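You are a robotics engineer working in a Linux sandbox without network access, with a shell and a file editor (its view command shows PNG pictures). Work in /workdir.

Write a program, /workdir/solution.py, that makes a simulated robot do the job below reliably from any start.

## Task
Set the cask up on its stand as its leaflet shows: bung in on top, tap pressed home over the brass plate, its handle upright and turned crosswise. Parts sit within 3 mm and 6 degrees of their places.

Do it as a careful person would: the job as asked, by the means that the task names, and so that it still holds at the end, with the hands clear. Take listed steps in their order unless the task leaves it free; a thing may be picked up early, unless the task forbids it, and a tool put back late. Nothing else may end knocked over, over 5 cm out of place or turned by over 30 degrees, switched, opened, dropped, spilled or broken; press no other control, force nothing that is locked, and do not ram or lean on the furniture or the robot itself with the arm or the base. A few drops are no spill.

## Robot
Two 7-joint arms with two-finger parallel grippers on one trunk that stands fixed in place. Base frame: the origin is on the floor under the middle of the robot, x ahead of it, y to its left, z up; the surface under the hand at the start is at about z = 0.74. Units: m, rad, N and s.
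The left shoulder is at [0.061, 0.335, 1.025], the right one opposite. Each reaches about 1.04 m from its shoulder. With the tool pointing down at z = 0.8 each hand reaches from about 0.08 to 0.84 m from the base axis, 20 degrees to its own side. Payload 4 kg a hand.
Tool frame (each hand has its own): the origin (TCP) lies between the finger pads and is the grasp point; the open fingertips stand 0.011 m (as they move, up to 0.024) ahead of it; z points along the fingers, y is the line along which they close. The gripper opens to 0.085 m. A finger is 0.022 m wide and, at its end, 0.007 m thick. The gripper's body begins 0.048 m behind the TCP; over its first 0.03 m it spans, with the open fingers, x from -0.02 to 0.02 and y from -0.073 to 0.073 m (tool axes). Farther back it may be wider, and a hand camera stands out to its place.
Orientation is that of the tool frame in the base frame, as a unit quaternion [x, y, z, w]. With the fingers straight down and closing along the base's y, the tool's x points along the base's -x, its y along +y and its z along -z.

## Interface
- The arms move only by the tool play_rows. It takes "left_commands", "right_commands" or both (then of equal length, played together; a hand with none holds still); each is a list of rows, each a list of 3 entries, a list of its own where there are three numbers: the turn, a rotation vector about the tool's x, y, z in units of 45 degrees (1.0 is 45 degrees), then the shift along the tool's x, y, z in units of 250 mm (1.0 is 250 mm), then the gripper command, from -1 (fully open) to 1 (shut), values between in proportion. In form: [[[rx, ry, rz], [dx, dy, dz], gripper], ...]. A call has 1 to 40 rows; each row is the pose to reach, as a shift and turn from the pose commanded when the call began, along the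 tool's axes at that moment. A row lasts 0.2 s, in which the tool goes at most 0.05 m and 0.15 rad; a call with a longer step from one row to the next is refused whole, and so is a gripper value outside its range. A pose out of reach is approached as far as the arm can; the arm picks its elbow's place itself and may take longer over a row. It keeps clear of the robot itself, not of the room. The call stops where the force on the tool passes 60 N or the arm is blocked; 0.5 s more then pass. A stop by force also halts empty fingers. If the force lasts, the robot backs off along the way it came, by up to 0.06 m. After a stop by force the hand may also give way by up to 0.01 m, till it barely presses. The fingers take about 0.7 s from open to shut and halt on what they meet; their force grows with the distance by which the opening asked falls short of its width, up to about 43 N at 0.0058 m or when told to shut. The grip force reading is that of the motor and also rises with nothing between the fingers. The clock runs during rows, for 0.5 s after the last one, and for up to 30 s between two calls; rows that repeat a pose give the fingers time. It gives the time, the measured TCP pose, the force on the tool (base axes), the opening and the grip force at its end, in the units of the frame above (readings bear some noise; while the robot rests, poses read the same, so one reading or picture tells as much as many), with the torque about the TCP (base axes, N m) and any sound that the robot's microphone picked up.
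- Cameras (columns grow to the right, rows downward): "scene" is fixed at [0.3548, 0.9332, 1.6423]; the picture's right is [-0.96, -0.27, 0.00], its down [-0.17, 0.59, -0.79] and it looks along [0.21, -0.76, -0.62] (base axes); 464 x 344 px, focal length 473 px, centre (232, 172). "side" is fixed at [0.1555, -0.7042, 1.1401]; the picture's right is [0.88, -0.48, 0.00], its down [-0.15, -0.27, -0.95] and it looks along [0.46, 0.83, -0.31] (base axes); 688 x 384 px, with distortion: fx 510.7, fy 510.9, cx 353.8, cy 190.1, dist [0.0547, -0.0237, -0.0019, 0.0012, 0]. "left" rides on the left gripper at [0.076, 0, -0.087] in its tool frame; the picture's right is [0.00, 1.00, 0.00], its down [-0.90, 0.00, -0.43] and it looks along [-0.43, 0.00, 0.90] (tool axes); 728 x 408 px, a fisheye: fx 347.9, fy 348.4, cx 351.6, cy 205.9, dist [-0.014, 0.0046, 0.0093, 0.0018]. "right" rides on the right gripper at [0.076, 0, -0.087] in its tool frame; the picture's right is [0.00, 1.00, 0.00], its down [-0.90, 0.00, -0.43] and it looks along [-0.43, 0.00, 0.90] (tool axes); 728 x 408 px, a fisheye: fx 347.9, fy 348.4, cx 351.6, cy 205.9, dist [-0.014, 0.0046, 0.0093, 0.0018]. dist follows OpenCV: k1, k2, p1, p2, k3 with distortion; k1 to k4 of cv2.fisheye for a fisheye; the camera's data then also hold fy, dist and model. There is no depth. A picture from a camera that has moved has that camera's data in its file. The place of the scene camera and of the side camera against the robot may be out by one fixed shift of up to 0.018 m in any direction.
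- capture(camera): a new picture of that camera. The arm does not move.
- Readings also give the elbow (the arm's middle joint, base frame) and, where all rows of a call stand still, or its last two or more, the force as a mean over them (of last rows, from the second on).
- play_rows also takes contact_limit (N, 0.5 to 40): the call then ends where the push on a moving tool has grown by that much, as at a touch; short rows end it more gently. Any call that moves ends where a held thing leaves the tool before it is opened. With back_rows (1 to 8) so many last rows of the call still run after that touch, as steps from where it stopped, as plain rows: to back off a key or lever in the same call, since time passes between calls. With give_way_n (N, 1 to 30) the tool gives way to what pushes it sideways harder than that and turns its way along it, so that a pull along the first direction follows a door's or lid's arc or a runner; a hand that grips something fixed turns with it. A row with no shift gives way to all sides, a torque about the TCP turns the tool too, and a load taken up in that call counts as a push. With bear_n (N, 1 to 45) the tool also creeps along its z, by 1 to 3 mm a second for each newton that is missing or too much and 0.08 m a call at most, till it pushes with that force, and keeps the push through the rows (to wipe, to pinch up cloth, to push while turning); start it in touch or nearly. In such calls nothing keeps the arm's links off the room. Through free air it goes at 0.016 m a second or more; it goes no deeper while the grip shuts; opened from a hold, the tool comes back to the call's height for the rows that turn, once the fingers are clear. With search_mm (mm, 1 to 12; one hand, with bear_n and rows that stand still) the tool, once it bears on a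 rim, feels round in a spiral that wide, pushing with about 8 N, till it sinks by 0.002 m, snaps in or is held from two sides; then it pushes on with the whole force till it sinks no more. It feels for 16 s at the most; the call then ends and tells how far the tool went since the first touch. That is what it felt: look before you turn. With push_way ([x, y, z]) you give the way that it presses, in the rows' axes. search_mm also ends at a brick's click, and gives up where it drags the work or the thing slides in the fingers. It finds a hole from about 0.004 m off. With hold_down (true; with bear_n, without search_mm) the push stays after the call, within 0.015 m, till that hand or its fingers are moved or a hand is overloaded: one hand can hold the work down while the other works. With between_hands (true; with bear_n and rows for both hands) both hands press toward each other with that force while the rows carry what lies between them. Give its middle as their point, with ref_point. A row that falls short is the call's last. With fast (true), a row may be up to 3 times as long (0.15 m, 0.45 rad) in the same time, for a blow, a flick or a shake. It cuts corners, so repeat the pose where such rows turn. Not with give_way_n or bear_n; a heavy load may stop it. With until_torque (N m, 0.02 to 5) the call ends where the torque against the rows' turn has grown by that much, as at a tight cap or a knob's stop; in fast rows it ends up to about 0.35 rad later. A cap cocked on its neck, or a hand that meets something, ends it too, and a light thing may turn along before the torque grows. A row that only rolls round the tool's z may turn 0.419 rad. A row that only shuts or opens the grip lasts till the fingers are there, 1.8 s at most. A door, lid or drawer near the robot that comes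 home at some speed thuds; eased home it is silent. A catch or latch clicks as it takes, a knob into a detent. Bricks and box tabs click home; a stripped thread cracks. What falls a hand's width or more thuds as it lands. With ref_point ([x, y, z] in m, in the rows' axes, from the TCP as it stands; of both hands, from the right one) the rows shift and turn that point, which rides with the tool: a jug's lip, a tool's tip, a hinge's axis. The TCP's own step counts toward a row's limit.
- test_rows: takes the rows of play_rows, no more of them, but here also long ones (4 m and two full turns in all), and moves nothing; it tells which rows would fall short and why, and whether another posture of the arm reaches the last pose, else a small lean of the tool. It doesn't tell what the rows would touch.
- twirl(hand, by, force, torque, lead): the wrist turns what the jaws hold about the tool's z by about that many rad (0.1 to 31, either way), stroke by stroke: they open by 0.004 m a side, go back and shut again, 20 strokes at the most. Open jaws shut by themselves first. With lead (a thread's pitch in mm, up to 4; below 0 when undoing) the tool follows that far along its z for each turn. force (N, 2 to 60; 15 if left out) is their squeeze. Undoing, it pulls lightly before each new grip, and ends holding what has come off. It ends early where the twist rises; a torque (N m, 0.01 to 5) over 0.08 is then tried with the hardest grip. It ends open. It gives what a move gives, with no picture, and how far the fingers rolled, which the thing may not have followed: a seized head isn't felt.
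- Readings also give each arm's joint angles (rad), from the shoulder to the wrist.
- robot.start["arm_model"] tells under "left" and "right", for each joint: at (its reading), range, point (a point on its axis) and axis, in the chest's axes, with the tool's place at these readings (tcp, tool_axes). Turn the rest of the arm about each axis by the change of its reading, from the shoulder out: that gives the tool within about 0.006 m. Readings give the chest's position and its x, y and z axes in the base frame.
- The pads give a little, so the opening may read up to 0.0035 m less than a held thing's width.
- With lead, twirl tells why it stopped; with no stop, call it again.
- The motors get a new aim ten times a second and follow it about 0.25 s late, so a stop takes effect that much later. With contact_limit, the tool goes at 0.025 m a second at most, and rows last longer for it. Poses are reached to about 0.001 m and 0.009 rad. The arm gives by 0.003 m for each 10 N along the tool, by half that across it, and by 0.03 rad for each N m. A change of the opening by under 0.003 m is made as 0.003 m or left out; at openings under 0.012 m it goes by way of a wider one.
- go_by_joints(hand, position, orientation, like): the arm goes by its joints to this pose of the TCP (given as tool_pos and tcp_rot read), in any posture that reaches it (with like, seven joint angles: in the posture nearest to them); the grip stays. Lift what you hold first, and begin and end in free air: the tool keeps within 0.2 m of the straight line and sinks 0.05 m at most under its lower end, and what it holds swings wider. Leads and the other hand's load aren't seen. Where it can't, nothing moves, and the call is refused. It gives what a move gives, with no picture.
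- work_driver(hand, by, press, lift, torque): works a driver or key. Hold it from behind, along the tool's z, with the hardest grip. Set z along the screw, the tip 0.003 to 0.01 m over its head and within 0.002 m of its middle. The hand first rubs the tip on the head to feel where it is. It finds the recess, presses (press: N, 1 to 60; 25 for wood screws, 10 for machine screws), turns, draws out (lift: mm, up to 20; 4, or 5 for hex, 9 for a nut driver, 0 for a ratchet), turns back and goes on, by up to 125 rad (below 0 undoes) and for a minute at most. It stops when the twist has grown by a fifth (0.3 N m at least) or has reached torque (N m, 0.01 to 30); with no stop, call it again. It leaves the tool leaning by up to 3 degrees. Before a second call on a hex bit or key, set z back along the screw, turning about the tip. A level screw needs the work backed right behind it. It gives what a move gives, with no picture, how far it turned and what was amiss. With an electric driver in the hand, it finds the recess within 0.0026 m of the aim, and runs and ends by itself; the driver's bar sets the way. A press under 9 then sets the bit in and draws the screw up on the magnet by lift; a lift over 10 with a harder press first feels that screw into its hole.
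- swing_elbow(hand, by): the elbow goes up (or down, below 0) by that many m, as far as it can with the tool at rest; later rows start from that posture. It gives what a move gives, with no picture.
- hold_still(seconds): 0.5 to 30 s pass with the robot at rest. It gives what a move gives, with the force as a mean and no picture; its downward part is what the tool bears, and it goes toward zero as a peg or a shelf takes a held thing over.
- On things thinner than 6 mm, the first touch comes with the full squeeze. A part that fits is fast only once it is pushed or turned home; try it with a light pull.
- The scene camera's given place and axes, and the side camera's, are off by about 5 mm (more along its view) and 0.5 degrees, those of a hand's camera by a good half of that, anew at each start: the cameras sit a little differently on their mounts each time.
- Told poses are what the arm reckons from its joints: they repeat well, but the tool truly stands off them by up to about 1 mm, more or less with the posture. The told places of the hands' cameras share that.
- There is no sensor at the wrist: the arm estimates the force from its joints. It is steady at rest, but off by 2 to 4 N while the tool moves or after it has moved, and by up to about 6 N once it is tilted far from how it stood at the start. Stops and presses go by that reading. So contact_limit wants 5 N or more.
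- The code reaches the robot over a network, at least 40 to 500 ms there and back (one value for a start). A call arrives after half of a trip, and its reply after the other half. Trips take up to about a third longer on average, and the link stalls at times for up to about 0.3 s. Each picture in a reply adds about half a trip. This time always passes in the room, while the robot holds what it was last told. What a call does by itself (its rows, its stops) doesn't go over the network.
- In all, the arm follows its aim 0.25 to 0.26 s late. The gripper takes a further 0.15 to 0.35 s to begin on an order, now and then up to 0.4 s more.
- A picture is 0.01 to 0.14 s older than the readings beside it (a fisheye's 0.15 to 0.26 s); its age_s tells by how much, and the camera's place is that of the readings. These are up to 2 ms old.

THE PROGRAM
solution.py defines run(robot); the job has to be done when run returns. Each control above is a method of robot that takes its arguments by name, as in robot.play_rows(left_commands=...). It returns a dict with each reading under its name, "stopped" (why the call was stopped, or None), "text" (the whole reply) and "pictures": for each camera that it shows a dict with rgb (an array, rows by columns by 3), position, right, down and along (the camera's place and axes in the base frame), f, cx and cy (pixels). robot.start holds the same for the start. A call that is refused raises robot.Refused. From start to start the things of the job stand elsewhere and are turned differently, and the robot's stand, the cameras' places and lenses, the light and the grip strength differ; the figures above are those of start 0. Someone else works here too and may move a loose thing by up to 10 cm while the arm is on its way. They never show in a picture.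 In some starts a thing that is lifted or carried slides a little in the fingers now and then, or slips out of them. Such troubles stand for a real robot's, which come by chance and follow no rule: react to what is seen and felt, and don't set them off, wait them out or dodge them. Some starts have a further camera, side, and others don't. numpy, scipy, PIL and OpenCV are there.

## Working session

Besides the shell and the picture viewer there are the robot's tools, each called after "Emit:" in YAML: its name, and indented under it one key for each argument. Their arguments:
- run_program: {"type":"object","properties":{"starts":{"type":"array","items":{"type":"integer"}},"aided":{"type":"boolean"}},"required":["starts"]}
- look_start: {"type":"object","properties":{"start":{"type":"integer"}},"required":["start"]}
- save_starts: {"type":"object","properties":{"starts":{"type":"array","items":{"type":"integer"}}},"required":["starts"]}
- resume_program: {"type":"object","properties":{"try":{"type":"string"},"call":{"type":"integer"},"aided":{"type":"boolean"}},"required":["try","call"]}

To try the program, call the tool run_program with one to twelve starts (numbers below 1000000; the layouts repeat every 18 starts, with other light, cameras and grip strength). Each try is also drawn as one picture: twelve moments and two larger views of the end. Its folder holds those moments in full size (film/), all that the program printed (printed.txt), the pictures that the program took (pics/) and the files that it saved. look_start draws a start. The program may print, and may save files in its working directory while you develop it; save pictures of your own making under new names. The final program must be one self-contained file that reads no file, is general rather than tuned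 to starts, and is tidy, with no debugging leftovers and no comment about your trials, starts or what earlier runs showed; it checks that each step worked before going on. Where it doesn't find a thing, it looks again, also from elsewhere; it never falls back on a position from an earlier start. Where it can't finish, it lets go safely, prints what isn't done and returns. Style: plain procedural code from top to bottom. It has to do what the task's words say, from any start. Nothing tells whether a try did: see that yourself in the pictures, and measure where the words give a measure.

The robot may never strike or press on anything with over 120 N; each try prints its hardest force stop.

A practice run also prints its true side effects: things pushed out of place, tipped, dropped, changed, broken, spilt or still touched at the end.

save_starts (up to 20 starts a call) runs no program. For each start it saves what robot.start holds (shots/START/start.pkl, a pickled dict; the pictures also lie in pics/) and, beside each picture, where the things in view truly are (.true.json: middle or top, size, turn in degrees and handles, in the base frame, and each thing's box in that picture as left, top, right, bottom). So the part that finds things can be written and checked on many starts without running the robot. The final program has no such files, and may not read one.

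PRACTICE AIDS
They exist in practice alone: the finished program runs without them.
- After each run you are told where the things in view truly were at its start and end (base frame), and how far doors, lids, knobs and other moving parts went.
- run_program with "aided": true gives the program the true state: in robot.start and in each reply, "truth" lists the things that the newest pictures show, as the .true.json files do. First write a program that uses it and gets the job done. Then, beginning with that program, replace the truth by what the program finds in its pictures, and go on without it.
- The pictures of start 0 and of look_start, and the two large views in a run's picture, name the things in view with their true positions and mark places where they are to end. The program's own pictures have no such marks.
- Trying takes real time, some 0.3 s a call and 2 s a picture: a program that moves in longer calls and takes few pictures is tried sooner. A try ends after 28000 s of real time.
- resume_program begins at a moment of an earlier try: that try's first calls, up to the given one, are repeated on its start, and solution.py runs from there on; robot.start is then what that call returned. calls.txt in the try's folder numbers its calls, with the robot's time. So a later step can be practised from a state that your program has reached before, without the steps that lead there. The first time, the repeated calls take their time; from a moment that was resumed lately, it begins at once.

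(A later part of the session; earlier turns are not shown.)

```bash
cd /workdir; cat src/a_geom.py src/b_shapes.py src/c_vision.py
```

```text
"""Sets the counter cask up as its leaflet shows: cradles, cask, tap, handle, bung.

Every part is found in the hand cameras' pictures by fitting its outline. Poses are 4 x 4
matrices in the base frame; a part's own frame has its origin in the middle of its box and
its axes as they lie in the finished assembly (x from the tap toward the far head, z up).
"""
import cv2
import numpy as np
from scipy.spatial.transform import Rotation

X, Y, Z = np.eye(3)
TABLE = 0.74

robot = None    # the robot's interface
now = {}        # its latest readings
asked = {}      # the opening last asked of each gripper
mount = {}      # the correction of each hand camera's told place
world = {}      # the pose of every part found so far
held = {}       # hand -> (part, the part's pose in the tool frame)


# ---------------------------------------------------------------- poses

def vec(*values):
    return np.array(values, float)


def unit(v):
    return v / (np.linalg.norm(v, axis=-1, keepdims=True) + 1e-12)


def shift(*offset):
    pose = np.eye(4)
    pose[:3, 3] = np.ravel(offset)
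    return pose


def turn(axis, degrees):
    pose = np.eye(4)
    pose[:3, :3] = Rotation.from_rotvec(np.radians(degrees) * axis).as_matrix()
    return pose


def inverse(pose):
    return np.linalg.inv(pose)


def apply(pose, points):
    return points @ pose[:3, :3].T + pose[:3, 3]


def placed(pose, position):
    """The same orientation at another position."""
    pose = pose.copy()
    pose[:3, 3] = position
    return pose


def nudged(pose, twist):
    """The pose shifted by twist[:3] and turned about its origin by twist[3:] (base axes)."""
    pose = pose.copy()
    pose[:3, :3] = Rotation.from_rotvec(twist[3:]).as_matrix() @ pose[:3, :3]
    pose[:3, 3] += twist[:3]
    return pose


def difference(a, b):
    """The twist that takes pose a to pose b."""
    return np.r_[b[:3, 3] - a[:3, 3], Rotation.from_matrix(b[:3, :3] @ a[:3, :3].T).as_rotvec()]


def apart(a, b):
    """How far two poses are apart, in m and degrees."""
    twist = difference(a, b)
    return np.linalg.norm(twist[:3]), np.degrees(np.linalg.norm(twist[3:]))


def heading(pose):
    return np.degrees(np.arctan2(pose[1, 0], pose[0, 0]))


DOWN = turn(Y, 180)


# ---------------------------------------------------------------- the parts' shapes

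SLOTS = (0.07, -0.01)               # along the plinth, from its middle
CASK_ON_PLINTH = shift(0.03, 0, 0.089)
TAP_IN_CASK = shift(-0.079, 0, 0)
HANDLE_IN_TAP = shift(-0.0095, 0, 0.004)
BUNG_IN_CASK = shift(0, 0, 0.054)
ARC_RADIUS, ARC_MIDDLE = 0.0535, 0.063
# the holders and rails that are fixed on the board: middle and half sizes
FIXTURES = [((-0.085, -0.225, 0.016), (0.0125, 0.0125, 0.011)),
            ((-0.085, -0.285, 0.012), (0.0165, 0.0165, 0.007)),
            ((0.030, -0.2, 0.009), (0.013, 0.03, 0.004)),
            ((0.105, -0.2, 0.009), (0.013, 0.03, 0.004)),
            ((0, 0.195, 0.008), (0.04, 0.004, 0.003)),
            ((0, 0.245, 0.008), (0.04, 0.004, 0.003))]


def belly(x):
    """The cask's radius along its axis."""
    return 0.053 - 0.008 * (x / 0.075) ** 2


def straight(a, b, face1, face2, step, rounding=0.0):
    """Samples of an edge as rows: point, tangent, the two faces' normals, rounding."""
    count = max(2, int(np.linalg.norm(b - a) / step))
    points = a + np.outer((np.arange(count) + 0.7) / (count + 0.4), b - a)
    return np.c_[points, np.tile(np.r_[unit(b - a), face1, face2, rounding], (count, 1))]


def circle(middle, axis, radius, step, face1, face2=None, rounding=0.0):
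    """Samples of a round edge. A face is given as (outward, along the axis)."""
    count = max(16, int(2 * np.pi * radius / step))
    angle = np.arange(count)[:, None] * 2 * np.pi / count
    out = np.cos(angle) * Y + np.sin(angle) * np.cross(axis, Y)
    faces = [unit(f[0] * out + f[1] * axis) for f in (face1, face2 or face1)]
    return np.c_[middle + radius * out, np.cross(axis, out), faces[0], faces[1], np.full(count, rounding)]


def box(middle, half, step, rounding=0.0):
    half, edges = vec(*half) - rounding, []
    for along, first, second in ((X, Y, Z), (Y, Z, X), (Z, X, Y)):
        for a in (first, -first):
            for b in (second, -second):
                corner = middle + (a + b) * half
                edges.append(straight(corner - along * half, corner + along * half, a, b, step, rounding))
    return edges


def plinth_edges():
    edges = box(vec(0, 0, 0), (0.105, 0.07, 0.009), 0.008)
    edges.append(circle(vec(-0.076, 0, 0.0092), Z, 0.022, 0.004, (0, 1)))
    for x in SLOTS:
        corners = [vec(x + a * 0.0064, b * 0.0504, 0.009) for a, b in ((-1, -1), (1, -1), (1, 1), (-1, 1))]
        edges += [straight(corners[i - 1], corners[i], Z, Z, 0.004) for i in range(4)]
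    return edges


def cradle_edges():
    horn = np.arccos((ARC_MIDDLE - 0.031) / ARC_RADIUS)
    arc = [(ARC_RADIUS * np.sin(a), ARC_MIDDLE - ARC_RADIUS * np.cos(a)) for a in np.linspace(horn, -horn, 13)]
    profile = [vec(0, y, z) for y, z in [(-0.05, -0.031), (0.05, -0.031), (0.05, 0.031)] + arc + [(-0.05, 0.031)]]
    faces = [unit(np.cross(profile[i] - profile[i - 1], X)) for i in range(len(profile))]
    edges = []
    for i, corner in enumerate(profile):
        edges += [straight(profile[i - 1] + 0.006 * s, corner + 0.006 * s, faces[i], s, 0.004) for s in (X, -X)]
        following = faces[(i + 1) % len(faces)]
        if faces[i] @ following < 0.9:
            edges.append(straight(corner - 0.006 * X, corner + 0.006 * X, faces[i], following, 0.003))
    return edges


def cask_edges():
    edges = []
    for s in (1, -1):
        for x in (0.025, 0.035, 0.063):
            edges.append(circle(s * x * X, X, belly(x) + 0.0003, 0.006, (1, s * 2.85 * x)))
        edges.append(circle(s * 0.075 * X, X, 0.045, 0.006, (1, s * 0.2), (0, s)))
        edges.append(circle(s * 0.075 * X, X, 0.039, 0.008, (0, s)))
    hole = circle(vec(0, 0, 0), Z, 0.0105, 0.0015, (0, 1))
    hole[:, 2] = np.sqrt(belly(hole[:, 0]) ** 2 - hole[:, 1] ** 2)
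    return edges + [hole, circle(-0.07 * X, X, 0.0068, 0.0015, (0, -1))]


def tap_edges():
    return box(vec(-0.01, 0, 0), (0.019, 0.011, 0.011), 0.003) + [
        circle(vec(-0.0095, 0, s * 0.011), Z, 0.0055, 0.0015, (0, s)) for s in (1, -1)] + [
        circle(0.028 * X, X, 0.0055, 0.003, (1, 0), (0, 1), 0.001)]


def handle_edges():
    return box(vec(0, 0, 0.016), (0.0065, 0.018, 0.009), 0.002, 0.002) + [
        circle(-0.0235 * Z, Z, 0.003, 0.002, (1, 0), (0, -1), 0.0015)]


def bung_edges():
    return [circle(0.013 * Z, Z, 0.014, 0.002, (1, 0), (0, 1), 0.002),
            circle(0.001 * Z, Z, 0.014, 0.002, (1, 0), (0, -1), 0.002),
            circle(-0.014 * Z, Z, 0.009, 0.002, (1, 0), (0, -1), 0.001)]


def board_edges():
    return [e for e in box(vec(0, 0, 0), (0.165, 0.385, 0.005), 0.015) if e[:, 2].min() > 0]


def round_side(axis, stations, radius):
    """The side of a turned piece: its axis, stations along it, and the radius and slope at each."""
    radius = np.broadcast_to(radius, stations.shape)
    return axis, stations, radius, np.gradient(radius, stations)


STAVES = np.linspace(-0.072, 0.072, 25)
SHAPES = {
    'board': (board_edges(), []),
    'plinth': (plinth_edges(), []),
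    'cradle': (cradle_edges(), []),
    'cask': (cask_edges(), [round_side(X, STAVES, belly(STAVES))]),
    'tap': (tap_edges(), [round_side(X, np.linspace(0.011, 0.027, 6), 0.0065)]),
    'handle': (handle_edges(), [round_side(Z, np.linspace(-0.023, 0.005, 14), 0.0045)]),
    'bung': (bung_edges(), [round_side(Z, np.linspace(0.002, 0.012, 6), 0.016),
                            round_side(Z, np.linspace(-0.013, -0.003, 5), 0.01)]),
}
EDGES = {name: np.vstack(shape[0]) for name, shape in SHAPES.items()}


def kind(name):
    return name.split()[-1]


def box_distance(points, middle, half):
    q = np.abs(points - middle) - half
    return np.linalg.norm(np.maximum(q, 0), axis=-1) + np.minimum(q.max(-1), 0)


def rod_distance(points, axis, start, end, radius):
    along = points @ axis
    across = np.linalg.norm(points - along[..., None] * axis, axis=-1)
    return box_distance(np.stack([along, across], -1), ((start + end) / 2, 0), ((end - start) / 2, radius))


def distance(name, points):
    """The signed distance from points in a part's own frame to its surface."""
    name = kind(name)
    if name == 'board':
        solids = FIXTURES + [((0, 0, 0), (0.165, 0.385, 0.005))]
        return np.min([box_distance(points, *solid) for solid in solids], 0)
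    if name == 'plinth':
        return box_distance(points, 0, (0.105, 0.07, 0.009))
    if name == 'cradle':
        hollow = ARC_RADIUS - np.hypot(points[..., 1], points[..., 2] - ARC_MIDDLE)
        return np.maximum(box_distance(points, 0, (0.006, 0.05, 0.031)), hollow)
    if name == 'cask':
        length, across = np.abs(points[..., 0]), np.hypot(points[..., 1], points[..., 2])
        solid = np.maximum(length - 0.075, across - belly(np.minimum(length, 0.075)))
        return np.maximum(solid, np.minimum(length - 0.07, 0.039 - across))
    if name == 'tap':
        return np.minimum(box_distance(points, (-0.01, 0, 0), (0.019, 0.011, 0.011)),
                          rod_distance(points, X, 0, 0.028, 0.0055) - 0.001)
    if name == 'handle':
        return np.minimum(box_distance(points, (0, 0, 0.016), (0.0045, 0.016, 0.007)) - 0.002,
                          rod_distance(points, Z, -0.0235, 0.01, 0.003) - 0.0015)
    return np.minimum(rod_distance(points, Z, 0.001, 0.013, 0.014) - 0.002,
                      rod_distance(points, Z, -0.014, 0, 0.009) - 0.001)


def outline(name, eye):
    """The edges of a part that show from eye (in its own frame): points and tangents."""
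    edges = EDGES[kind(name)]
    sight = unit(eye - edges[:, :3])
    first, second = (sight * edges[:, 6:9]).sum(1), (sight * edges[:, 9:12]).sum(1)
    rounded = edges[:, 12] > 0
    shows = np.where(rounded, first * second < 0, np.maximum(first, second) > 0.12)
    edges, sight = edges[shows], sight[shows]
    out = unit(np.cross(edges[:, 3:6], sight))
    out *= np.sign((out * (edges[:, 6:9] + edges[:, 9:12])).sum(1, keepdims=True))
    points, tangents = [edges[:, :3] + edges[:, 12:] * out], [edges[:, 3:6]]
    for axis, stations, radius, slope in SHAPES[kind(name)][1]:
        radial = eye - (eye @ axis) * axis
        cosine = (radius + slope * (eye @ axis - stations)) / (np.linalg.norm(radial) + 1e-9)
        grazes = np.abs(cosine) < 0.95
        for side in (1, -1):
            out = (np.outer(cosine[grazes], unit(radial))
                   + np.outer(side * np.sqrt(1 - cosine[grazes] ** 2), np.cross(axis, unit(radial))))
            points.append(np.outer(stations[grazes], axis) + radius[grazes, None] * out)
            tangents.append(unit(np.cross(out - np.outer(slope[grazes], axis), eye - points[-1])))
    points, tangents = np.vstack(points), np.vstack(tangents)
    rays = points[:, None] + unit(eye - points)[:, None] * np.geomspace(0.001, 0.08, 14)[:, None]
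    free = distance(name, rays).min(1) > -0.0003
    return points[free], tangents[free]


def finger_reach(opening):
    """How far the fingertips stand ahead of the TCP."""
    return np.sqrt(0.0565 ** 2 - (opening / 2 - 0.005) ** 2) - 0.0315


def hand_boxes(opening):
    """Boxes (middle, half sizes) round a gripper, its wrist and its camera, in the tool frame."""
    tip, inner = finger_reach(opening), opening / 2
    boxes = [((0, 0, -0.064), (0.02, max(0.064, inner + 0.031), 0.016)),
             ((0, 0, -0.15), (0.047, 0.047, 0.072)),
             ((0.083, 0, -0.101), (0.024, 0.022, 0.024)),
             ((0.06, 0, -0.185), (0.035, 0.046, 0.015))]
    for s in (1, -1):
        boxes += [((0, s * (inner + 0.004), tip - 0.019), (0.011, 0.004, 0.019)),
                  ((0, s * (inner + 0.011), tip - 0.026), (0.008, 0.004, 0.014)),
                  ((0, s * (inner + 0.011), tip - 0.054), (0.019, 0.012, 0.016)),
                  ((0, s * (inner + 0.028), tip - 0.06), (0.014, 0.008, 0.012))]
    return boxes


# ---------------------------------------------------------------- pictures

def make_view(hand, picture, tool, opening):
    """A hand camera's picture with all that is needed to measure in it."""
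    told = np.eye(4)
    u, _, v = np.linalg.svd(np.stack([picture['right'], picture['down'], picture['along']], 1))
    told[:3, :3], told[:3, 3] = u @ v, picture['position']
    image = cv2.GaussianBlur(np.asarray(picture['rgb'], np.float32), (0, 0), 0.6)
    return {'hand': hand, 'told': told, 'tool': tool, 'opening': opening, 'image': image,
            'focal': vec(picture['f'], picture['fy']), 'centre': vec(picture['cx'], picture['cy']),
            'dist': vec(*picture['dist'])}


def camera(view):
    return view['told'] @ mount[view['hand']]


def project(view, points):
    local = apply(inverse(camera(view)), points)
    across = np.hypot(local[..., 0], local[..., 1]) + 1e-12
    angle = np.arctan2(across, local[..., 2])
    square, k = np.minimum(angle, 1.3) ** 2, view['dist']
    angle = angle * (1 + square * (k[0] + square * (k[1] + square * (k[2] + square * k[3]))))
    return local[..., :2] * (angle / across)[..., None] * view['focal'] + view['centre']


def in_frame(view, pixels):
    rows, columns = view['image'].shape[:2]
    return ((pixels > 3).all(-1) & (pixels < (columns - 4, rows - 4)).all(-1)
            & (np.linalg.norm((pixels - view['centre']) / view['focal'], axis=-1) < 1.02))


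def in_sight(view, points, name=None):
    """Which points are in the picture, hidden neither by the gripper nor by another part."""
    eye = camera(view)[:3, 3]
    way = eye - points
    steps = np.geomspace(0.002, 0.2, 36)
    steps = np.minimum(steps, np.linalg.norm(way, axis=1, keepdims=True))
    rays = points[:, None] + unit(way)[:, None] * steps[..., None]
    margin = np.minimum(0.001, 0.1 * steps - 0.0008)
    free = in_frame(view, project(view, points))
    local = apply(inverse(view['tool']), rays)
    boxes = hand_boxes(view['opening'])
    for middle, half in boxes[:1] + boxes[4:]:
        free &= (np.abs(local - middle) > vec(*half) + margin[..., None]).any(-1).all(1)
    for other, pose in world.items():
        if other != name:
            near = distance(other, apply(inverse(pose), rays[:, ::5])).min(1) < 0.04
            free[near] &= (distance(other, apply(inverse(pose), rays[near])) > margin[near]).all(1)
    return free


def visible_outline(view, name, pose):
    points, tangents = outline(name, apply(inverse(pose), camera(view)[:3, 3]))
    points, tangents = apply(pose, points), tangents @ pose[:3, :3].T
    free = in_sight(view, points, name)
    return points[free], tangents[free]


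def normals_at(view, points, tangents):
    pixels = project(view, points)
    along = unit(project(view, points + 0.0002 * tangents) - pixels)
    return pixels, along[:, ::-1] * (1, -1)


def match_edges(view, points, tangents, span):
    """For each point the offset (px, along its normal) of the best edge within span, and its strength."""
    pixels, normals = normals_at(view, points, tangents)
    offsets = np.arange(-span - 1.5, span + 1.6, 0.5)
    profile = 0
    for aside in (-1.5, 0, 1.5):
        line = (pixels + aside * normals[:, ::-1] * (1, -1))[:, None] + normals[:, None] * offsets[:, None]
        line = line.astype(np.float32)
        profile += cv2.remap(view['image'], line[..., 0], line[..., 1], cv2.INTER_CUBIC,
                             borderMode=cv2.BORDER_REPLICATE) / 3
    slope = np.linalg.norm(profile[:, 2:] - profile[:, :-2], axis=2)
    contrast = slope / (profile[:, 1:-1].mean(2) + 40)
    middle = slope[:, 1:-1]
    peaks = (middle >= slope[:, :-2]) & (middle > slope[:, 2:])
    offsets = offsets[2:-2]
    merit = peaks * np.minimum(contrast[:, 1:-1], 0.25) * np.exp(-0.7 * (offsets / span) ** 2)
    best, row = merit.argmax(1), np.arange(len(points))
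    before, at, after = slope[row, best], slope[row, best + 1], slope[row, best + 2]
    fine = np.clip(0.25 * (before - after) / np.minimum(before - 2 * at + after, -1e-6), -0.25, 0.25)
    strength = np.clip((contrast[row, best + 1] - 0.025) / 0.06, 0, 1) * peaks[row, best]
    return pixels, normals, offsets[best] + fine, strength


def fit(views, freedom, spans=(7, 5, 3, 2, 2), calibrate=None):
    """Moves parts in world till their outlines lie on the pictures' edges.

    freedom gives for each part how far it may be off (m and rad, along and about the base axes).
    With calibrate, that hand's camera mount is corrected too. Returns for each part the share
    of its visible outline that lies on an edge.
    """
    names = list(freedom)
    sigma = np.concatenate([freedom[n] for n in names] + [[0.004] * 3 + [0.007] * 3 if calibrate else [1e-9] * 6])
    moved, support = np.zeros(len(sigma)), {}
    if calibrate:
        moved[-6:] = difference(np.eye(4), mount[calibrate])
    for span in spans:
        rows, misses, weights = [], [], []
        hits = {name: [] for name in names}
        for view in views:
            eye = camera(view)
            for index, name in enumerate(names):
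                points, tangents = visible_outline(view, name, world[name])
                if len(points) < 4:
                    continue
                pixels, normals, offset, strength = match_edges(view, points, tangents, span)
                pull = np.stack([((project(view, points + 1e-5 * a) - pixels) * normals).sum(1) / 1e-5
                                 for a in (X, Y, Z)], 1)
                row = np.zeros((len(points), len(sigma)))
                row[:, 6 * index:6 * index + 6] = np.c_[pull, np.cross(points - world[name][:3, 3], pull)]
                if view['hand'] == calibrate:
                    row[:, -6:] = -np.c_[pull @ eye[:3, :3], np.cross(points - eye[:3, 3], pull) @ eye[:3, :3]]
                rows.append(row * sigma)
                misses.append(offset)
                weights.append(strength)
                hits[name].append(strength * (np.abs(offset) < 1.3))
        support = {n: np.concatenate(h).sum() / max(20, sum(map(len, h))) if h else 0.0 for n, h in hits.items()}
        if not rows:
            break
        rows, misses, weights = np.vstack(rows), np.concatenate(misses), np.concatenate(weights)
        step = np.zeros(len(sigma))
        for scale in (span, span / 2, span / 3, span / 4):
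            weighted = rows.T * weights / (1 + ((misses - rows @ step) / scale) ** 2) ** 2
            step = np.linalg.solve(weighted @ rows + np.eye(len(sigma)), weighted @ misses - moved / sigma)
        step *= sigma
        moved += step
        for index, name in enumerate(names):
            world[name] = nudged(world[name], step[6 * index:6 * index + 6])
        if calibrate:
            mount[calibrate] = nudged(mount[calibrate], step[-6:])
    return support


def loose(level, height, tilt, yaw):
    """How far a part may be off: across and up (mm), tilted and turned (degrees)."""
    return np.r_[vec(level, level, height) / 1000, np.radians([tilt, tilt, yaw])] + 1e-9
```

```bash
cd /workdir; cat w/dev.py w/t1.py w/base.py w/mont.py w/pr.sh
```

```text
import sys,glob,pickle,json,time
sys.path.insert(0,'/workdir/w')
from mont import mont
for f in sorted(glob.glob('/workdir/src/[a-y]_*.py')): exec(compile(open(f).read(),f,'exec'))
np.set_printoptions(precision=4,suppress=True,linewidth=170)
mount.update(left=np.eye(4),right=np.eye(4))
def toolof(r,h):
    T=np.eye(4); T[:3,:3]=Rotation.from_quat(r[h+'_tcp_rot']).as_matrix(); T[:3,3]=r[h+'_tool_pos']; return T
CM=np.eye(4); _a=np.radians(25.55); CM[:3,:3]=np.array([[0,1,0],[-np.cos(_a),0,-np.sin(_a)],[-np.sin(_a),0,np.cos(_a)]]).T; CM[:3,3]=[0.076,0,-0.0865]
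def lv(f,h='right',w=None):
    d=pickle.load(open(glob.glob('/workdir/runs/'+f.replace('/','*/')+'.pkl')[0],'rb'))
    v=make_view(h,d['pic'],None,w if w is not None else d['r'].get(h+'_width',0.085)); v['tool']=v['told']@inverse(CM); v['truth']=d.get('truth'); return v
def draw(v,names=None,s=2,crop=None):
    im=cv2.resize(np.clip(v['image'],0,255).astype(np.uint8)[:,:,::-1],None,fx=s,fy=s,interpolation=cv2.INTER_CUBIC)
    for n in names or world:
        P,T=visible_outline(v,n,world[n])
        if len(P)==0: continue
        q,nn,o,st=match_edges(v,P,T,2)
        for a,b,c in zip(q,o,st):
            cv2.circle(im,tuple(np.round(((a+0.5)*s-0.5)*16).astype(int)),16,(0,255,0) if c>0.5 and abs(b)<1.3 else (0,0,255),-1,cv2.LINE_AA,4)
    if crop is not None:
        c=project(v,world[crop[0]][:3,3]); r=crop[1]*s; im=cv2.getRectSubPix(im,(2*r,2*r),tuple((c*s).tolist()))
    return im
def ps(T): return '%s %s'%(np.round(T[:3,3]*1000,2),np.round(np.degrees(Rotation.from_matrix(T[:3,:3]).as_rotvec()),2))
def groups(views,name,span=2):
    """mean miss (mm) per edge group as a best shift vector, for tuning sizes"""
    k=kind(name); keep=EDGES[k],SHAPES[k]
    items=[('e',e) for e in keep[1][0]]+[('s',s) for s in keep[1][1]]
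    for t,e in items:
        EDGES[k]=e if t=='e' else keep[0][:0]; SHAPES[k]=(keep[1][0],[e] if t=='s' else [])
        J=[];O=[]
        for v in views:
            pose=v.get('pose',world[name])
            P,T=visible_outline(v,name,pose)
            if len(P)<1: continue
            q,n,o,st=match_edges(v,P,T,span)
            pull=np.stack([((project(v,P+1e-5*a)-q)*n).sum(1)/1e-5 for a in(X,Y,Z)],1)@pose[:3,:3]
            L=apply(inverse(pose),P)
            if t=='s': rad=unit(L-np.outer(L@e[0],e[0]))
            elif np.ptp(e[:,3:6],axis=0).max()>1: rad=unit(L-e[:,:3].mean(0)); ax=unit(np.cross(e[0,3:6],e[3,3:6])); rad=unit(rad-np.outer(rad@ax,ax))
            else: rad=0*L
            ok=st>0.6; J.append(np.c_[pull,(pull*rad).sum(1)][ok]/1000); O.append(o[ok])
        if J and sum(map(len,O))>8:
            J=np.vstack(J);O=np.concatenate(O); x=np.zeros(4)
            for it in range(5):
                W=J.T/(1+((O-J@x)/0.6)**2); x=np.linalg.solve(W@J+np.eye(4)*1.0,W@O)
            if t=='s' or len(e)>3: print('  ',t,np.round(e[:,:3].mean(0)*1000,1) if t=='e' else (e[1].mean(),e[2].mean()),'n',len(O),'dxyz,dr',np.round(x,2),'rms %.2f'%np.std(O-J@x))
    EDGES[k],SHAPES[k]=keep
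exec(open('/workdir/w/dev.py').read())
V=[lv('003/pl%d'%i) for i in range(5)]
world['plinth']=shift(0.509,0.05,0.759)
t=time.time(); print(fit(V,{'plinth':loose(10,3,0,5)},spans=(10,8,5,3,2,2),calibrate='right'),time.time()-t)
print(ps(world['plinth']),'mount',ps(mount['right']))
for v in V:
    keep=world['plinth']; print(fit([v],{'plinth':loose(10,0,0,5)}),ps(world['plinth'])); world['plinth']=keep
groups(V,'plinth')
pickle.dump(mount,open('/workdir/w/mount7.pkl','wb'))
mont([draw(v,s=1) for v in V[:4]],2,'/workdir/w/m1.png')
import numpy as np, cv2, pickle
from scipy.spatial.transform import Rotation as Rot
A=np.array
DOWN=A([[-1.,0,0],[0,1,0],[0,0,-1]])
S={}
def rz(d): return Rot.from_euler('z',d,degrees=True).as_matrix()
def ry(d): return Rot.from_euler('y',d,degrees=True).as_matrix()
def rx(d): return Rot.from_euler('x',d,degrees=True).as_matrix()
def init(robot):
    S['robot']=robot; S['r']=robot.start; S['g']={h:1-2*min(0.085,robot.start[h+'_width'])/0.085 for h in('left','right')}
    S['n']=0
def pose(h):
    r=S['r']; return A(r[h+'_tool_pos']),Rot.from_quat(r[h+'_tcp_rot']).as_matrix()
def rows_to(h,p,R,g,n=None,step=0.04,astep=0.13):
    p0,R0=pose(h)
    d=R0.T@(A(p)-p0); w=Rot.from_matrix(R0.T@R).as_rotvec()
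    if n is None: n=max(1,int(np.ceil(max(np.linalg.norm(d)/step,np.linalg.norm(w)/astep))))
    return [[(w*k/n/(np.pi/4)).tolist(),(d*k/n/0.25).tolist(),float(g)] for k in range(1,n+1)]
def show(tag=''):
    r=S['r']
    print(tag,'t=%.1f'%r['clock'],'stop:',r['stopped'],*['| %s p%s F%s T%s w%.4f g%.0f'%(h[0],r[h+'_tool_pos'],r[h+'_wrist_force'],r[h+'_ft_torque'],r[h+'_width'],r[h+'_gripper_force']) for h in('left','right')])
def play(**kw):
    S['r']=S['robot'].play_rows(**kw); return S['r']
def move(h,p,R=None,g=None,step=0.04,astep=0.13,hold=0,**kw):
    if R is None: R=pose(h)[1]
    if g is not None: S['g'][h]=g
    rows=rows_to(h,p,R,S['g'][h],step=step,astep=astep)
    rows+= [rows[-1]]*hold
    return play(**{h+'_commands':rows},**kw)
def gw(w): return float(np.clip(1-2*w/0.085,-1,1))
def grip(h,w,n=4):
    S['g'][h]=gw(w)
    return play(**{h+'_commands':[[[0,0,0],[0,0,0],S['g'][h]]]*n})
def snap(cam,name):
    r=S['robot'].capture(camera=cam); p=r['pictures'][cam]
    pickle.dump({'pic':p,'r':{k:v for k,v in S['r'].items() if k!='pictures'},'truth':r.get('truth')},open(name+'.pkl','wb'))
    cv2.imwrite(name+'.png',p['rgb'][:,:,::-1])
    return r
CAMP=A([0.076,0,-0.087]); CAMZ=A([-0.43,0,0.9])/np.hypot(.43,.9)
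def view_pose(target,R,dist):
    return A(target)-R@(CAMZ*dist+CAMP)
def settle(h,p,R,n=3,tol=0.0003):
    for i in range(n):
        p0,R0=pose(h)
        e=np.linalg.norm(p0-p); a=np.linalg.norm(Rot.from_matrix(R0.T@R).as_rotvec())
        if e<tol and a<0.003: break
        move(h,p,R)
    p0,R0=pose(h); print('   settle',i,np.round((p0-p)*1000,2),np.round(Rot.from_matrix(R0@R.T).as_rotvec()*57.3,2))
def truth(cam='scene'):
    r=S['robot'].capture(camera=cam); T={}
    for t in r['truth']: T.setdefault(t['name'],[]).append(t)
    return T
def tell(cam='scene',only=None):
    T=truth(cam)
    print('   TRUTH',[(k.split()[-1],t['centre'],t['yaw'],t['tilt']) for k in T for t in T[k] if 'board' not in k and 'leaflet' not in k and (only is None or only in k)])
    return T
def both(pl,Rl,pr,Rr,step=0.04,astep=0.13,**kw):
    n=max(len(rows_to('left',pl,Rl,0,step=step,astep=astep)),len(rows_to('right',pr,Rr,0,step=step,astep=astep)))
    return play(left_commands=rows_to('left',pl,Rl,S['g']['left'],n),right_commands=rows_to('right',pr,Rr,S['g']['right'],n),**kw)
def tail():
    print('   TEXT',[l for l in S['r']['text'].split('\n') if not l.startswith(('left_','right_','chest','clock'))])
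def heard(): return [l for l in S['r']['text'].split('\n') if l.startswith('heard')]
def sh(tag,names=('small oak cask','wooden cask tap','cask plinth'),cam='right'):
    r=S['r']; T=truth(cam); print(tag,r['left_tool_pos'],r['left_wrist_force'],r['right_tool_pos'],r['right_wrist_force'],(r['stopped'] or '')[:60],[(T[n][0]['centre'],T[n][0]['yaw'],T[n][0]['tilt']) for n in names if n in T],*heard())
def step(a,b,n=3):
    pl,L=pose('left'); pr,R=pose('right')
    play(left_commands=[[[0,0,0],(L.T@A(a)*k/n/0.25).tolist(),S['g']['left']] for k in range(1,n+1)],right_commands=[[[0,0,0],(R.T@A(b)*k/n/0.25).tolist(),S['g']['right']] for k in range(1,n+1)])
import cv2,sys,numpy as np
def mont(files,cols,out,scale=1.0,labels=None):
    ims=[cv2.imread(f) if isinstance(f,str) else f for f in files]
    h=max(i.shape[0] for i in ims); w=max(i.shape[1] for i in ims)
    rows=(len(ims)+cols-1)//cols
    M=np.zeros((rows*h,cols*w,3),np.uint8)
    for k,i in enumerate(ims):
        i=i.copy()
        if labels: cv2.putText(i,str(labels[k]),(5,20),0,0.7,(0,255,255),2)
        M[k//cols*h:k//cols*h+i.shape[0],k%cols*w:k%cols*w+i.shape[1]]=i
    if scale!=1: M=cv2.resize(M,None,fx=scale,fy=scale,interpolation=cv2.INTER_CUBIC if scale>1 else cv2.INTER_AREA)
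    cv2.imwrite(out,M)
#!/bin/bash
d=$(ls -d /workdir/runs/$1*)
sed -e "s/\"[a-z]* joints allow a turn[^\"]*\",\? \?//g" -e 's/; the commanded pose[^|"]*//'  -e 's/stop: None //' -e 's/, / /g' $d/printed.txt | grep -v "TEXT \[\]"
```

View /workdir/w/m1.png

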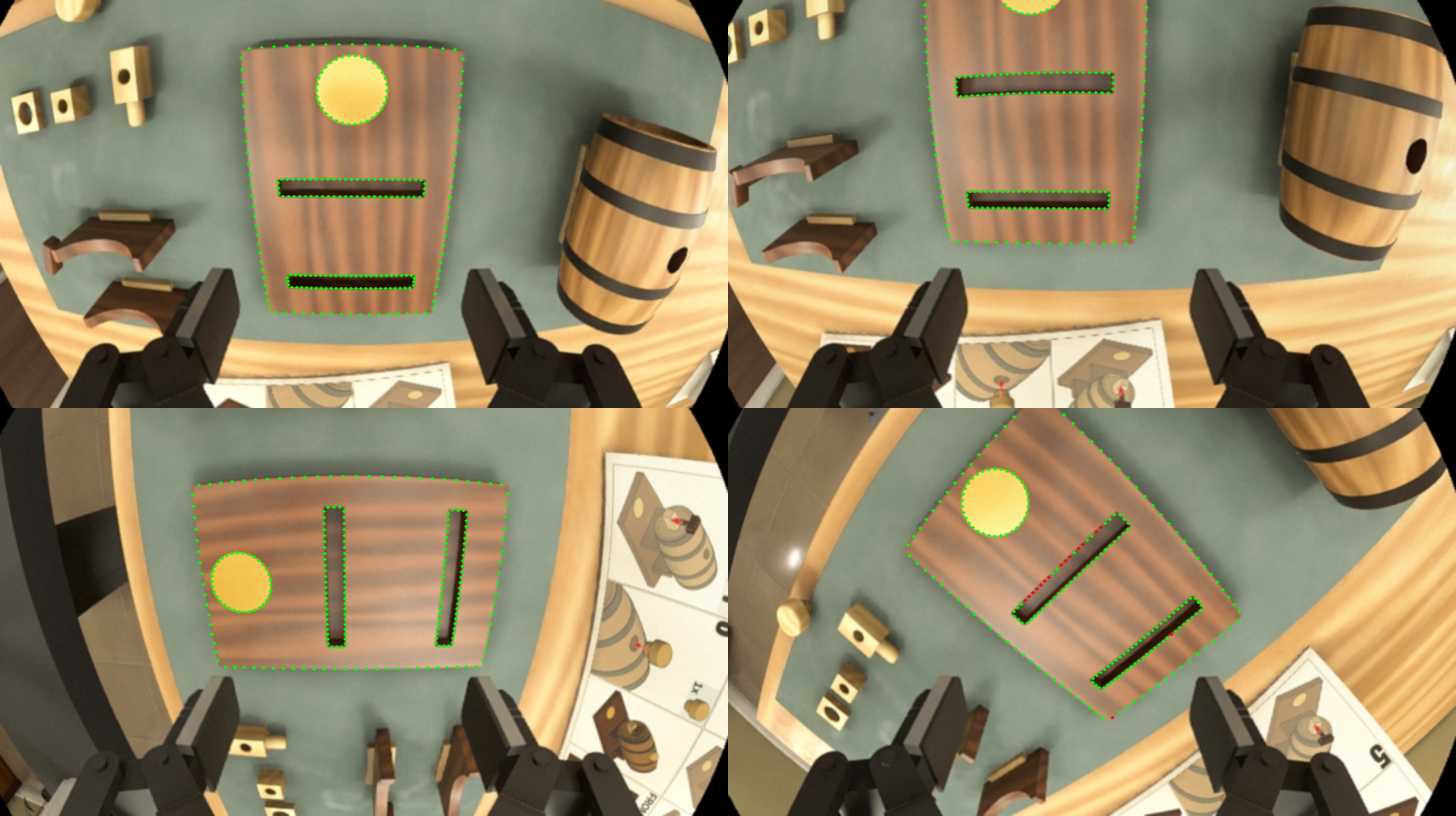

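```bash
cd /workdir; cat w/e3.py w/kin.py w/post.py; ls runs/002*/ runs/003*/ runs/012*/ | tr '\n' ' '
```

```text
def run(robot):
    init(robot); S['g']={'left':gw(0.076),'right':1}
    h='right'
    step([0.01,0,0],[0,0,0]); grip(h,0.045,3)
    both(pose('left')[0]+[0.0,0.07,0.1],pose('left')[1],pose('right')[0]+[-0.03,0,0.07],pose(h)[1],step=0.01)
    move('left',[0.45,0.38,1.05],DOWN); snap(h,'t9'); T=tell(h)
    hd=A([0.554,-0.23,0.75]); bg=A([0.345,-0.153,0.75])
    tp=A(T['wooden cask tap'][0]['centre']); k=A(T['small oak cask'][0]['centre'])
    move(h,[0.42,-0.1,0.95])
    for i,yaw in enumerate((-23,-68)):
        R=rz(yaw)@ry(-30)@DOWN; move(h,view_pose(hd+[0,0,0.025],R,0.17),R,hold=1,g=-1); snap(h,'hv%d'%i)
    Y=rz(157-180-90)
    R=Y@ry(-10)@DOWN; off=A([-0.005,0,0.0555]); g=hd+Y@off
    move(h,g+[0,0,0.06],R,g=gw(0.06),hold=1); snap(h,'h0'); move(h,g,R,step=0.01); settle(h,g,R); snap(h,'h1'); grip(h,0,3); show('grip'); snap(h,'h2'); tell(h,'handle')
    move(h,g+[0,0,0.12],R,step=0.02)
    R=ry(-10)@DOWN; q=tp+[-0.0095,0,0.011+0.003]+off
    move(h,[q[0]-0.02,q[1],0.94],R,step=0.02); snap(h,'h3'); move(h,q,R,step=0.01); settle(h,q,R); snap(h,'h4')
    N=('tap handle','wooden cask tap','small oak cask'); sh('over',N)
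    for i in range(12):
        step([0,0,0],[0,0,-0.003]); sh('down',N)
        if S['r']['right_wrist_force'][2]>5: break
    snap(h,'h5')
    step([0,0,0],[0,0,0.003]); grip(h,0.055,3); move(h,pose(h)[0]+[-0.02,0,0.06],step=0.01); sh('left',N); snap(h,'h6')
    move(h,[0.42,-0.1,0.95],DOWN)
    R=rz(-90)@ry(-30)@DOWN; move(h,view_pose(bg+[0,0,0.02],R,0.18),R,hold=1,g=-1); snap(h,'bv0')
    R=DOWN; off=A([0,0,0.036]); g=bg+off
    move(h,g+[0,0,0.06],R,g=gw(0.06),hold=1); snap(h,'b0'); move(h,g,R,step=0.01); settle(h,g,R); grip(h,0,3); show('grip'); snap(h,'b2')
    move(h,g+[0,0,0.17],R,step=0.02); q=k+[0,0,0.053+0.003]+off
    move(h,[q[0],q[1],0.96],R,step=0.02); snap(h,'b3'); move(h,q,R,step=0.01); settle(h,q,R); snap(h,'b4')
    N=('wooden bung','small oak cask'); sh('over',N)
    for i in range(20):
        step([0,0,0],[0,0,-0.003]); sh('down',N)
        if S['r']['right_wrist_force'][2]>35: break
    snap(h,'b5'); step([0,0,0],[0,0,0.015]); grip(h,0.055,3); move(h,pose(h)[0]+[-0.0,0,0.06],step=0.01); snap(h,'b6'); snap('side','b6s')
import numpy as np, pickle
from scipy.spatial.transform import Rotation as Rot
A=np.array
M=pickle.load(open('/workdir/shots/7/start.pkl','rb'))['arm_model']
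CH=A([0,0,1.0248])
def fk(h,q):
    m=M[h]; R=np.eye(3); t=np.zeros(3); P=[];Z=[]
    for i in range(7):
        p=R@A(m['point'][i])+t; a=R@A(m['axis'][i]); a/=np.linalg.norm(a)
        P.append(p+CH); Z.append(a)
        Q=Rot.from_rotvec(a*(q[i]-m['at'][i])).as_matrix()
        R=Q@R; t=Q@(t-p)+p
    return R@A(m['tcp'])+t+CH,R@A(m['tool_axes']).T,A(P),A(Z)
def tau(h,q,F,at=None):
    p,R,P,Z=fk(h,q)
    if at is None: at=p
    return A([Z[i]@np.cross(at-P[i],F) for i in range(7)])
import sys; sys.path.insert(0,'w')
from base import *
np.set_printoptions(precision=2,suppress=True)
def elbows(h,W):
    Sh=A([0.06,0.335 if h=='left' else -0.335,1.025]); d=W-Sh; D=np.linalg.norm(d); u=d/D
    if D>0.725 or D<0.26: return
    a=(0.4208**2-0.3143**2+D*D)/(2*D); r=np.sqrt(0.4208**2-a*a)
    up=A([0,0,1.])-u*u[2]; up/=np.linalg.norm(up); out=np.cross(up,u)*(1 if h=='left' else -1)
    for psi in range(-30,121,15):
        yield psi,Sh+a*u+r*(np.cos(np.radians(psi))*up+np.sin(np.radians(psi))*out)
def fmax(h,tip,z,F):
    W=tip-0.322*z; o={}
    for psi,E in elbows(h,W) or []:
        f=(W-E)/0.3143; a6=np.cross(f,z); s=np.linalg.norm(a6); a6/=s
        if np.arccos(f@z)>2.0: continue
        Mx=np.cross(tip-W,F); G=np.cross(0.14*z,[0,0,-19.])
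        o[psi]=int(min(99,*[(8.9-np.sign(a@Mx)*(a@G))/abs(a@Mx) for a in(f,a6)]))
    return o
for B in[(0.409,0),(0.459,-0.05),(0.459,0.1),(0.559,0),(0.559,0.15)]:
    print('B',B)
    for side,fw in[(0,8),(35,8),(60,8),(75,8),(60,20),(75,25)]:
        z=(rx(-side)@ry(fw)@DOWN)[:,2]
        print('  L',side,fw,list(fmax('left',A([B[0]+0.105,B[1],0.848]),z,A([1,0,0.])).values()))
    for fw,side in[(10,0),(30,0),(40,0),(30,20)]:
        z=(rx(side)@ry(-fw)@DOWN)[:,2]
        print('  R',fw,side,list(fmax('right',A([B[0]-0.07,B[1],0.848]),z,A([-1,0,0.])).values()))
print(list(range(-30,121,15)))
runs/002_start7/: bung0.pkl bung0.png calls.txt cask0.pkl cask0.png cask1.pkl cask1.png cask2.pkl cask2.png cradle0.pkl cradle0.png film film.png handle0.pkl handle0.png leaf0.pkl leaf0.png leaf1.pkl leaf1.png leaf2.pkl leaf2.png leaf3.pkl leaf3.png leaf4.pkl leaf4.png pics plinth0.pkl plinth0.png printed.txt solution.py tap0.pkl tap0.png  runs/003_start7/: c0_a.pkl c0_a.png c0_b.pkl c0_b.png c0_c.pkl c0_c.png c0_d.pkl c0_d.png c0_e.pkl c0_e.png c0_f.pkl c0_f.png c0_g.pkl c0_g.png c1_a.pkl c1_a.png c1_b.pkl c1_b.png c1_c.pkl c1_c.png c1_d.pkl c1_d.png c1_e.pkl c1_e.png c1_f.pkl c1_f.png c1_g.pkl c1_g.png calls.txt film film.png k0l.pkl k0l.png k0r.pkl k0r.png k1l.pkl k1l.png k1r.pkl k1r.png pics pl0.pkl pl0.png pl1.pkl pl1.png pl2.pkl pl2.png pl3.pkl pl3.png pl4.pkl pl4.png printed.txt solution.py  runs/012_start7/: b0.pkl b0.png b2.pkl b2.png b3.pkl b3.png b4.pkl b4.png b5.pkl b5.png b6.pkl b6.png b6s.pkl b6s.png bv0.pkl bv0.png calls.txt film film.png h0.pkl h0.png h1.pkl h1.png h2.pkl h2.png h3.pkl h3.png h4.pkl h4.png h5.pkl h5.png h6.pkl h6.png hv0.pkl hv0.png hv1.pkl hv1.png pics printed.txt solution.py t9.pkl t9.png 
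```

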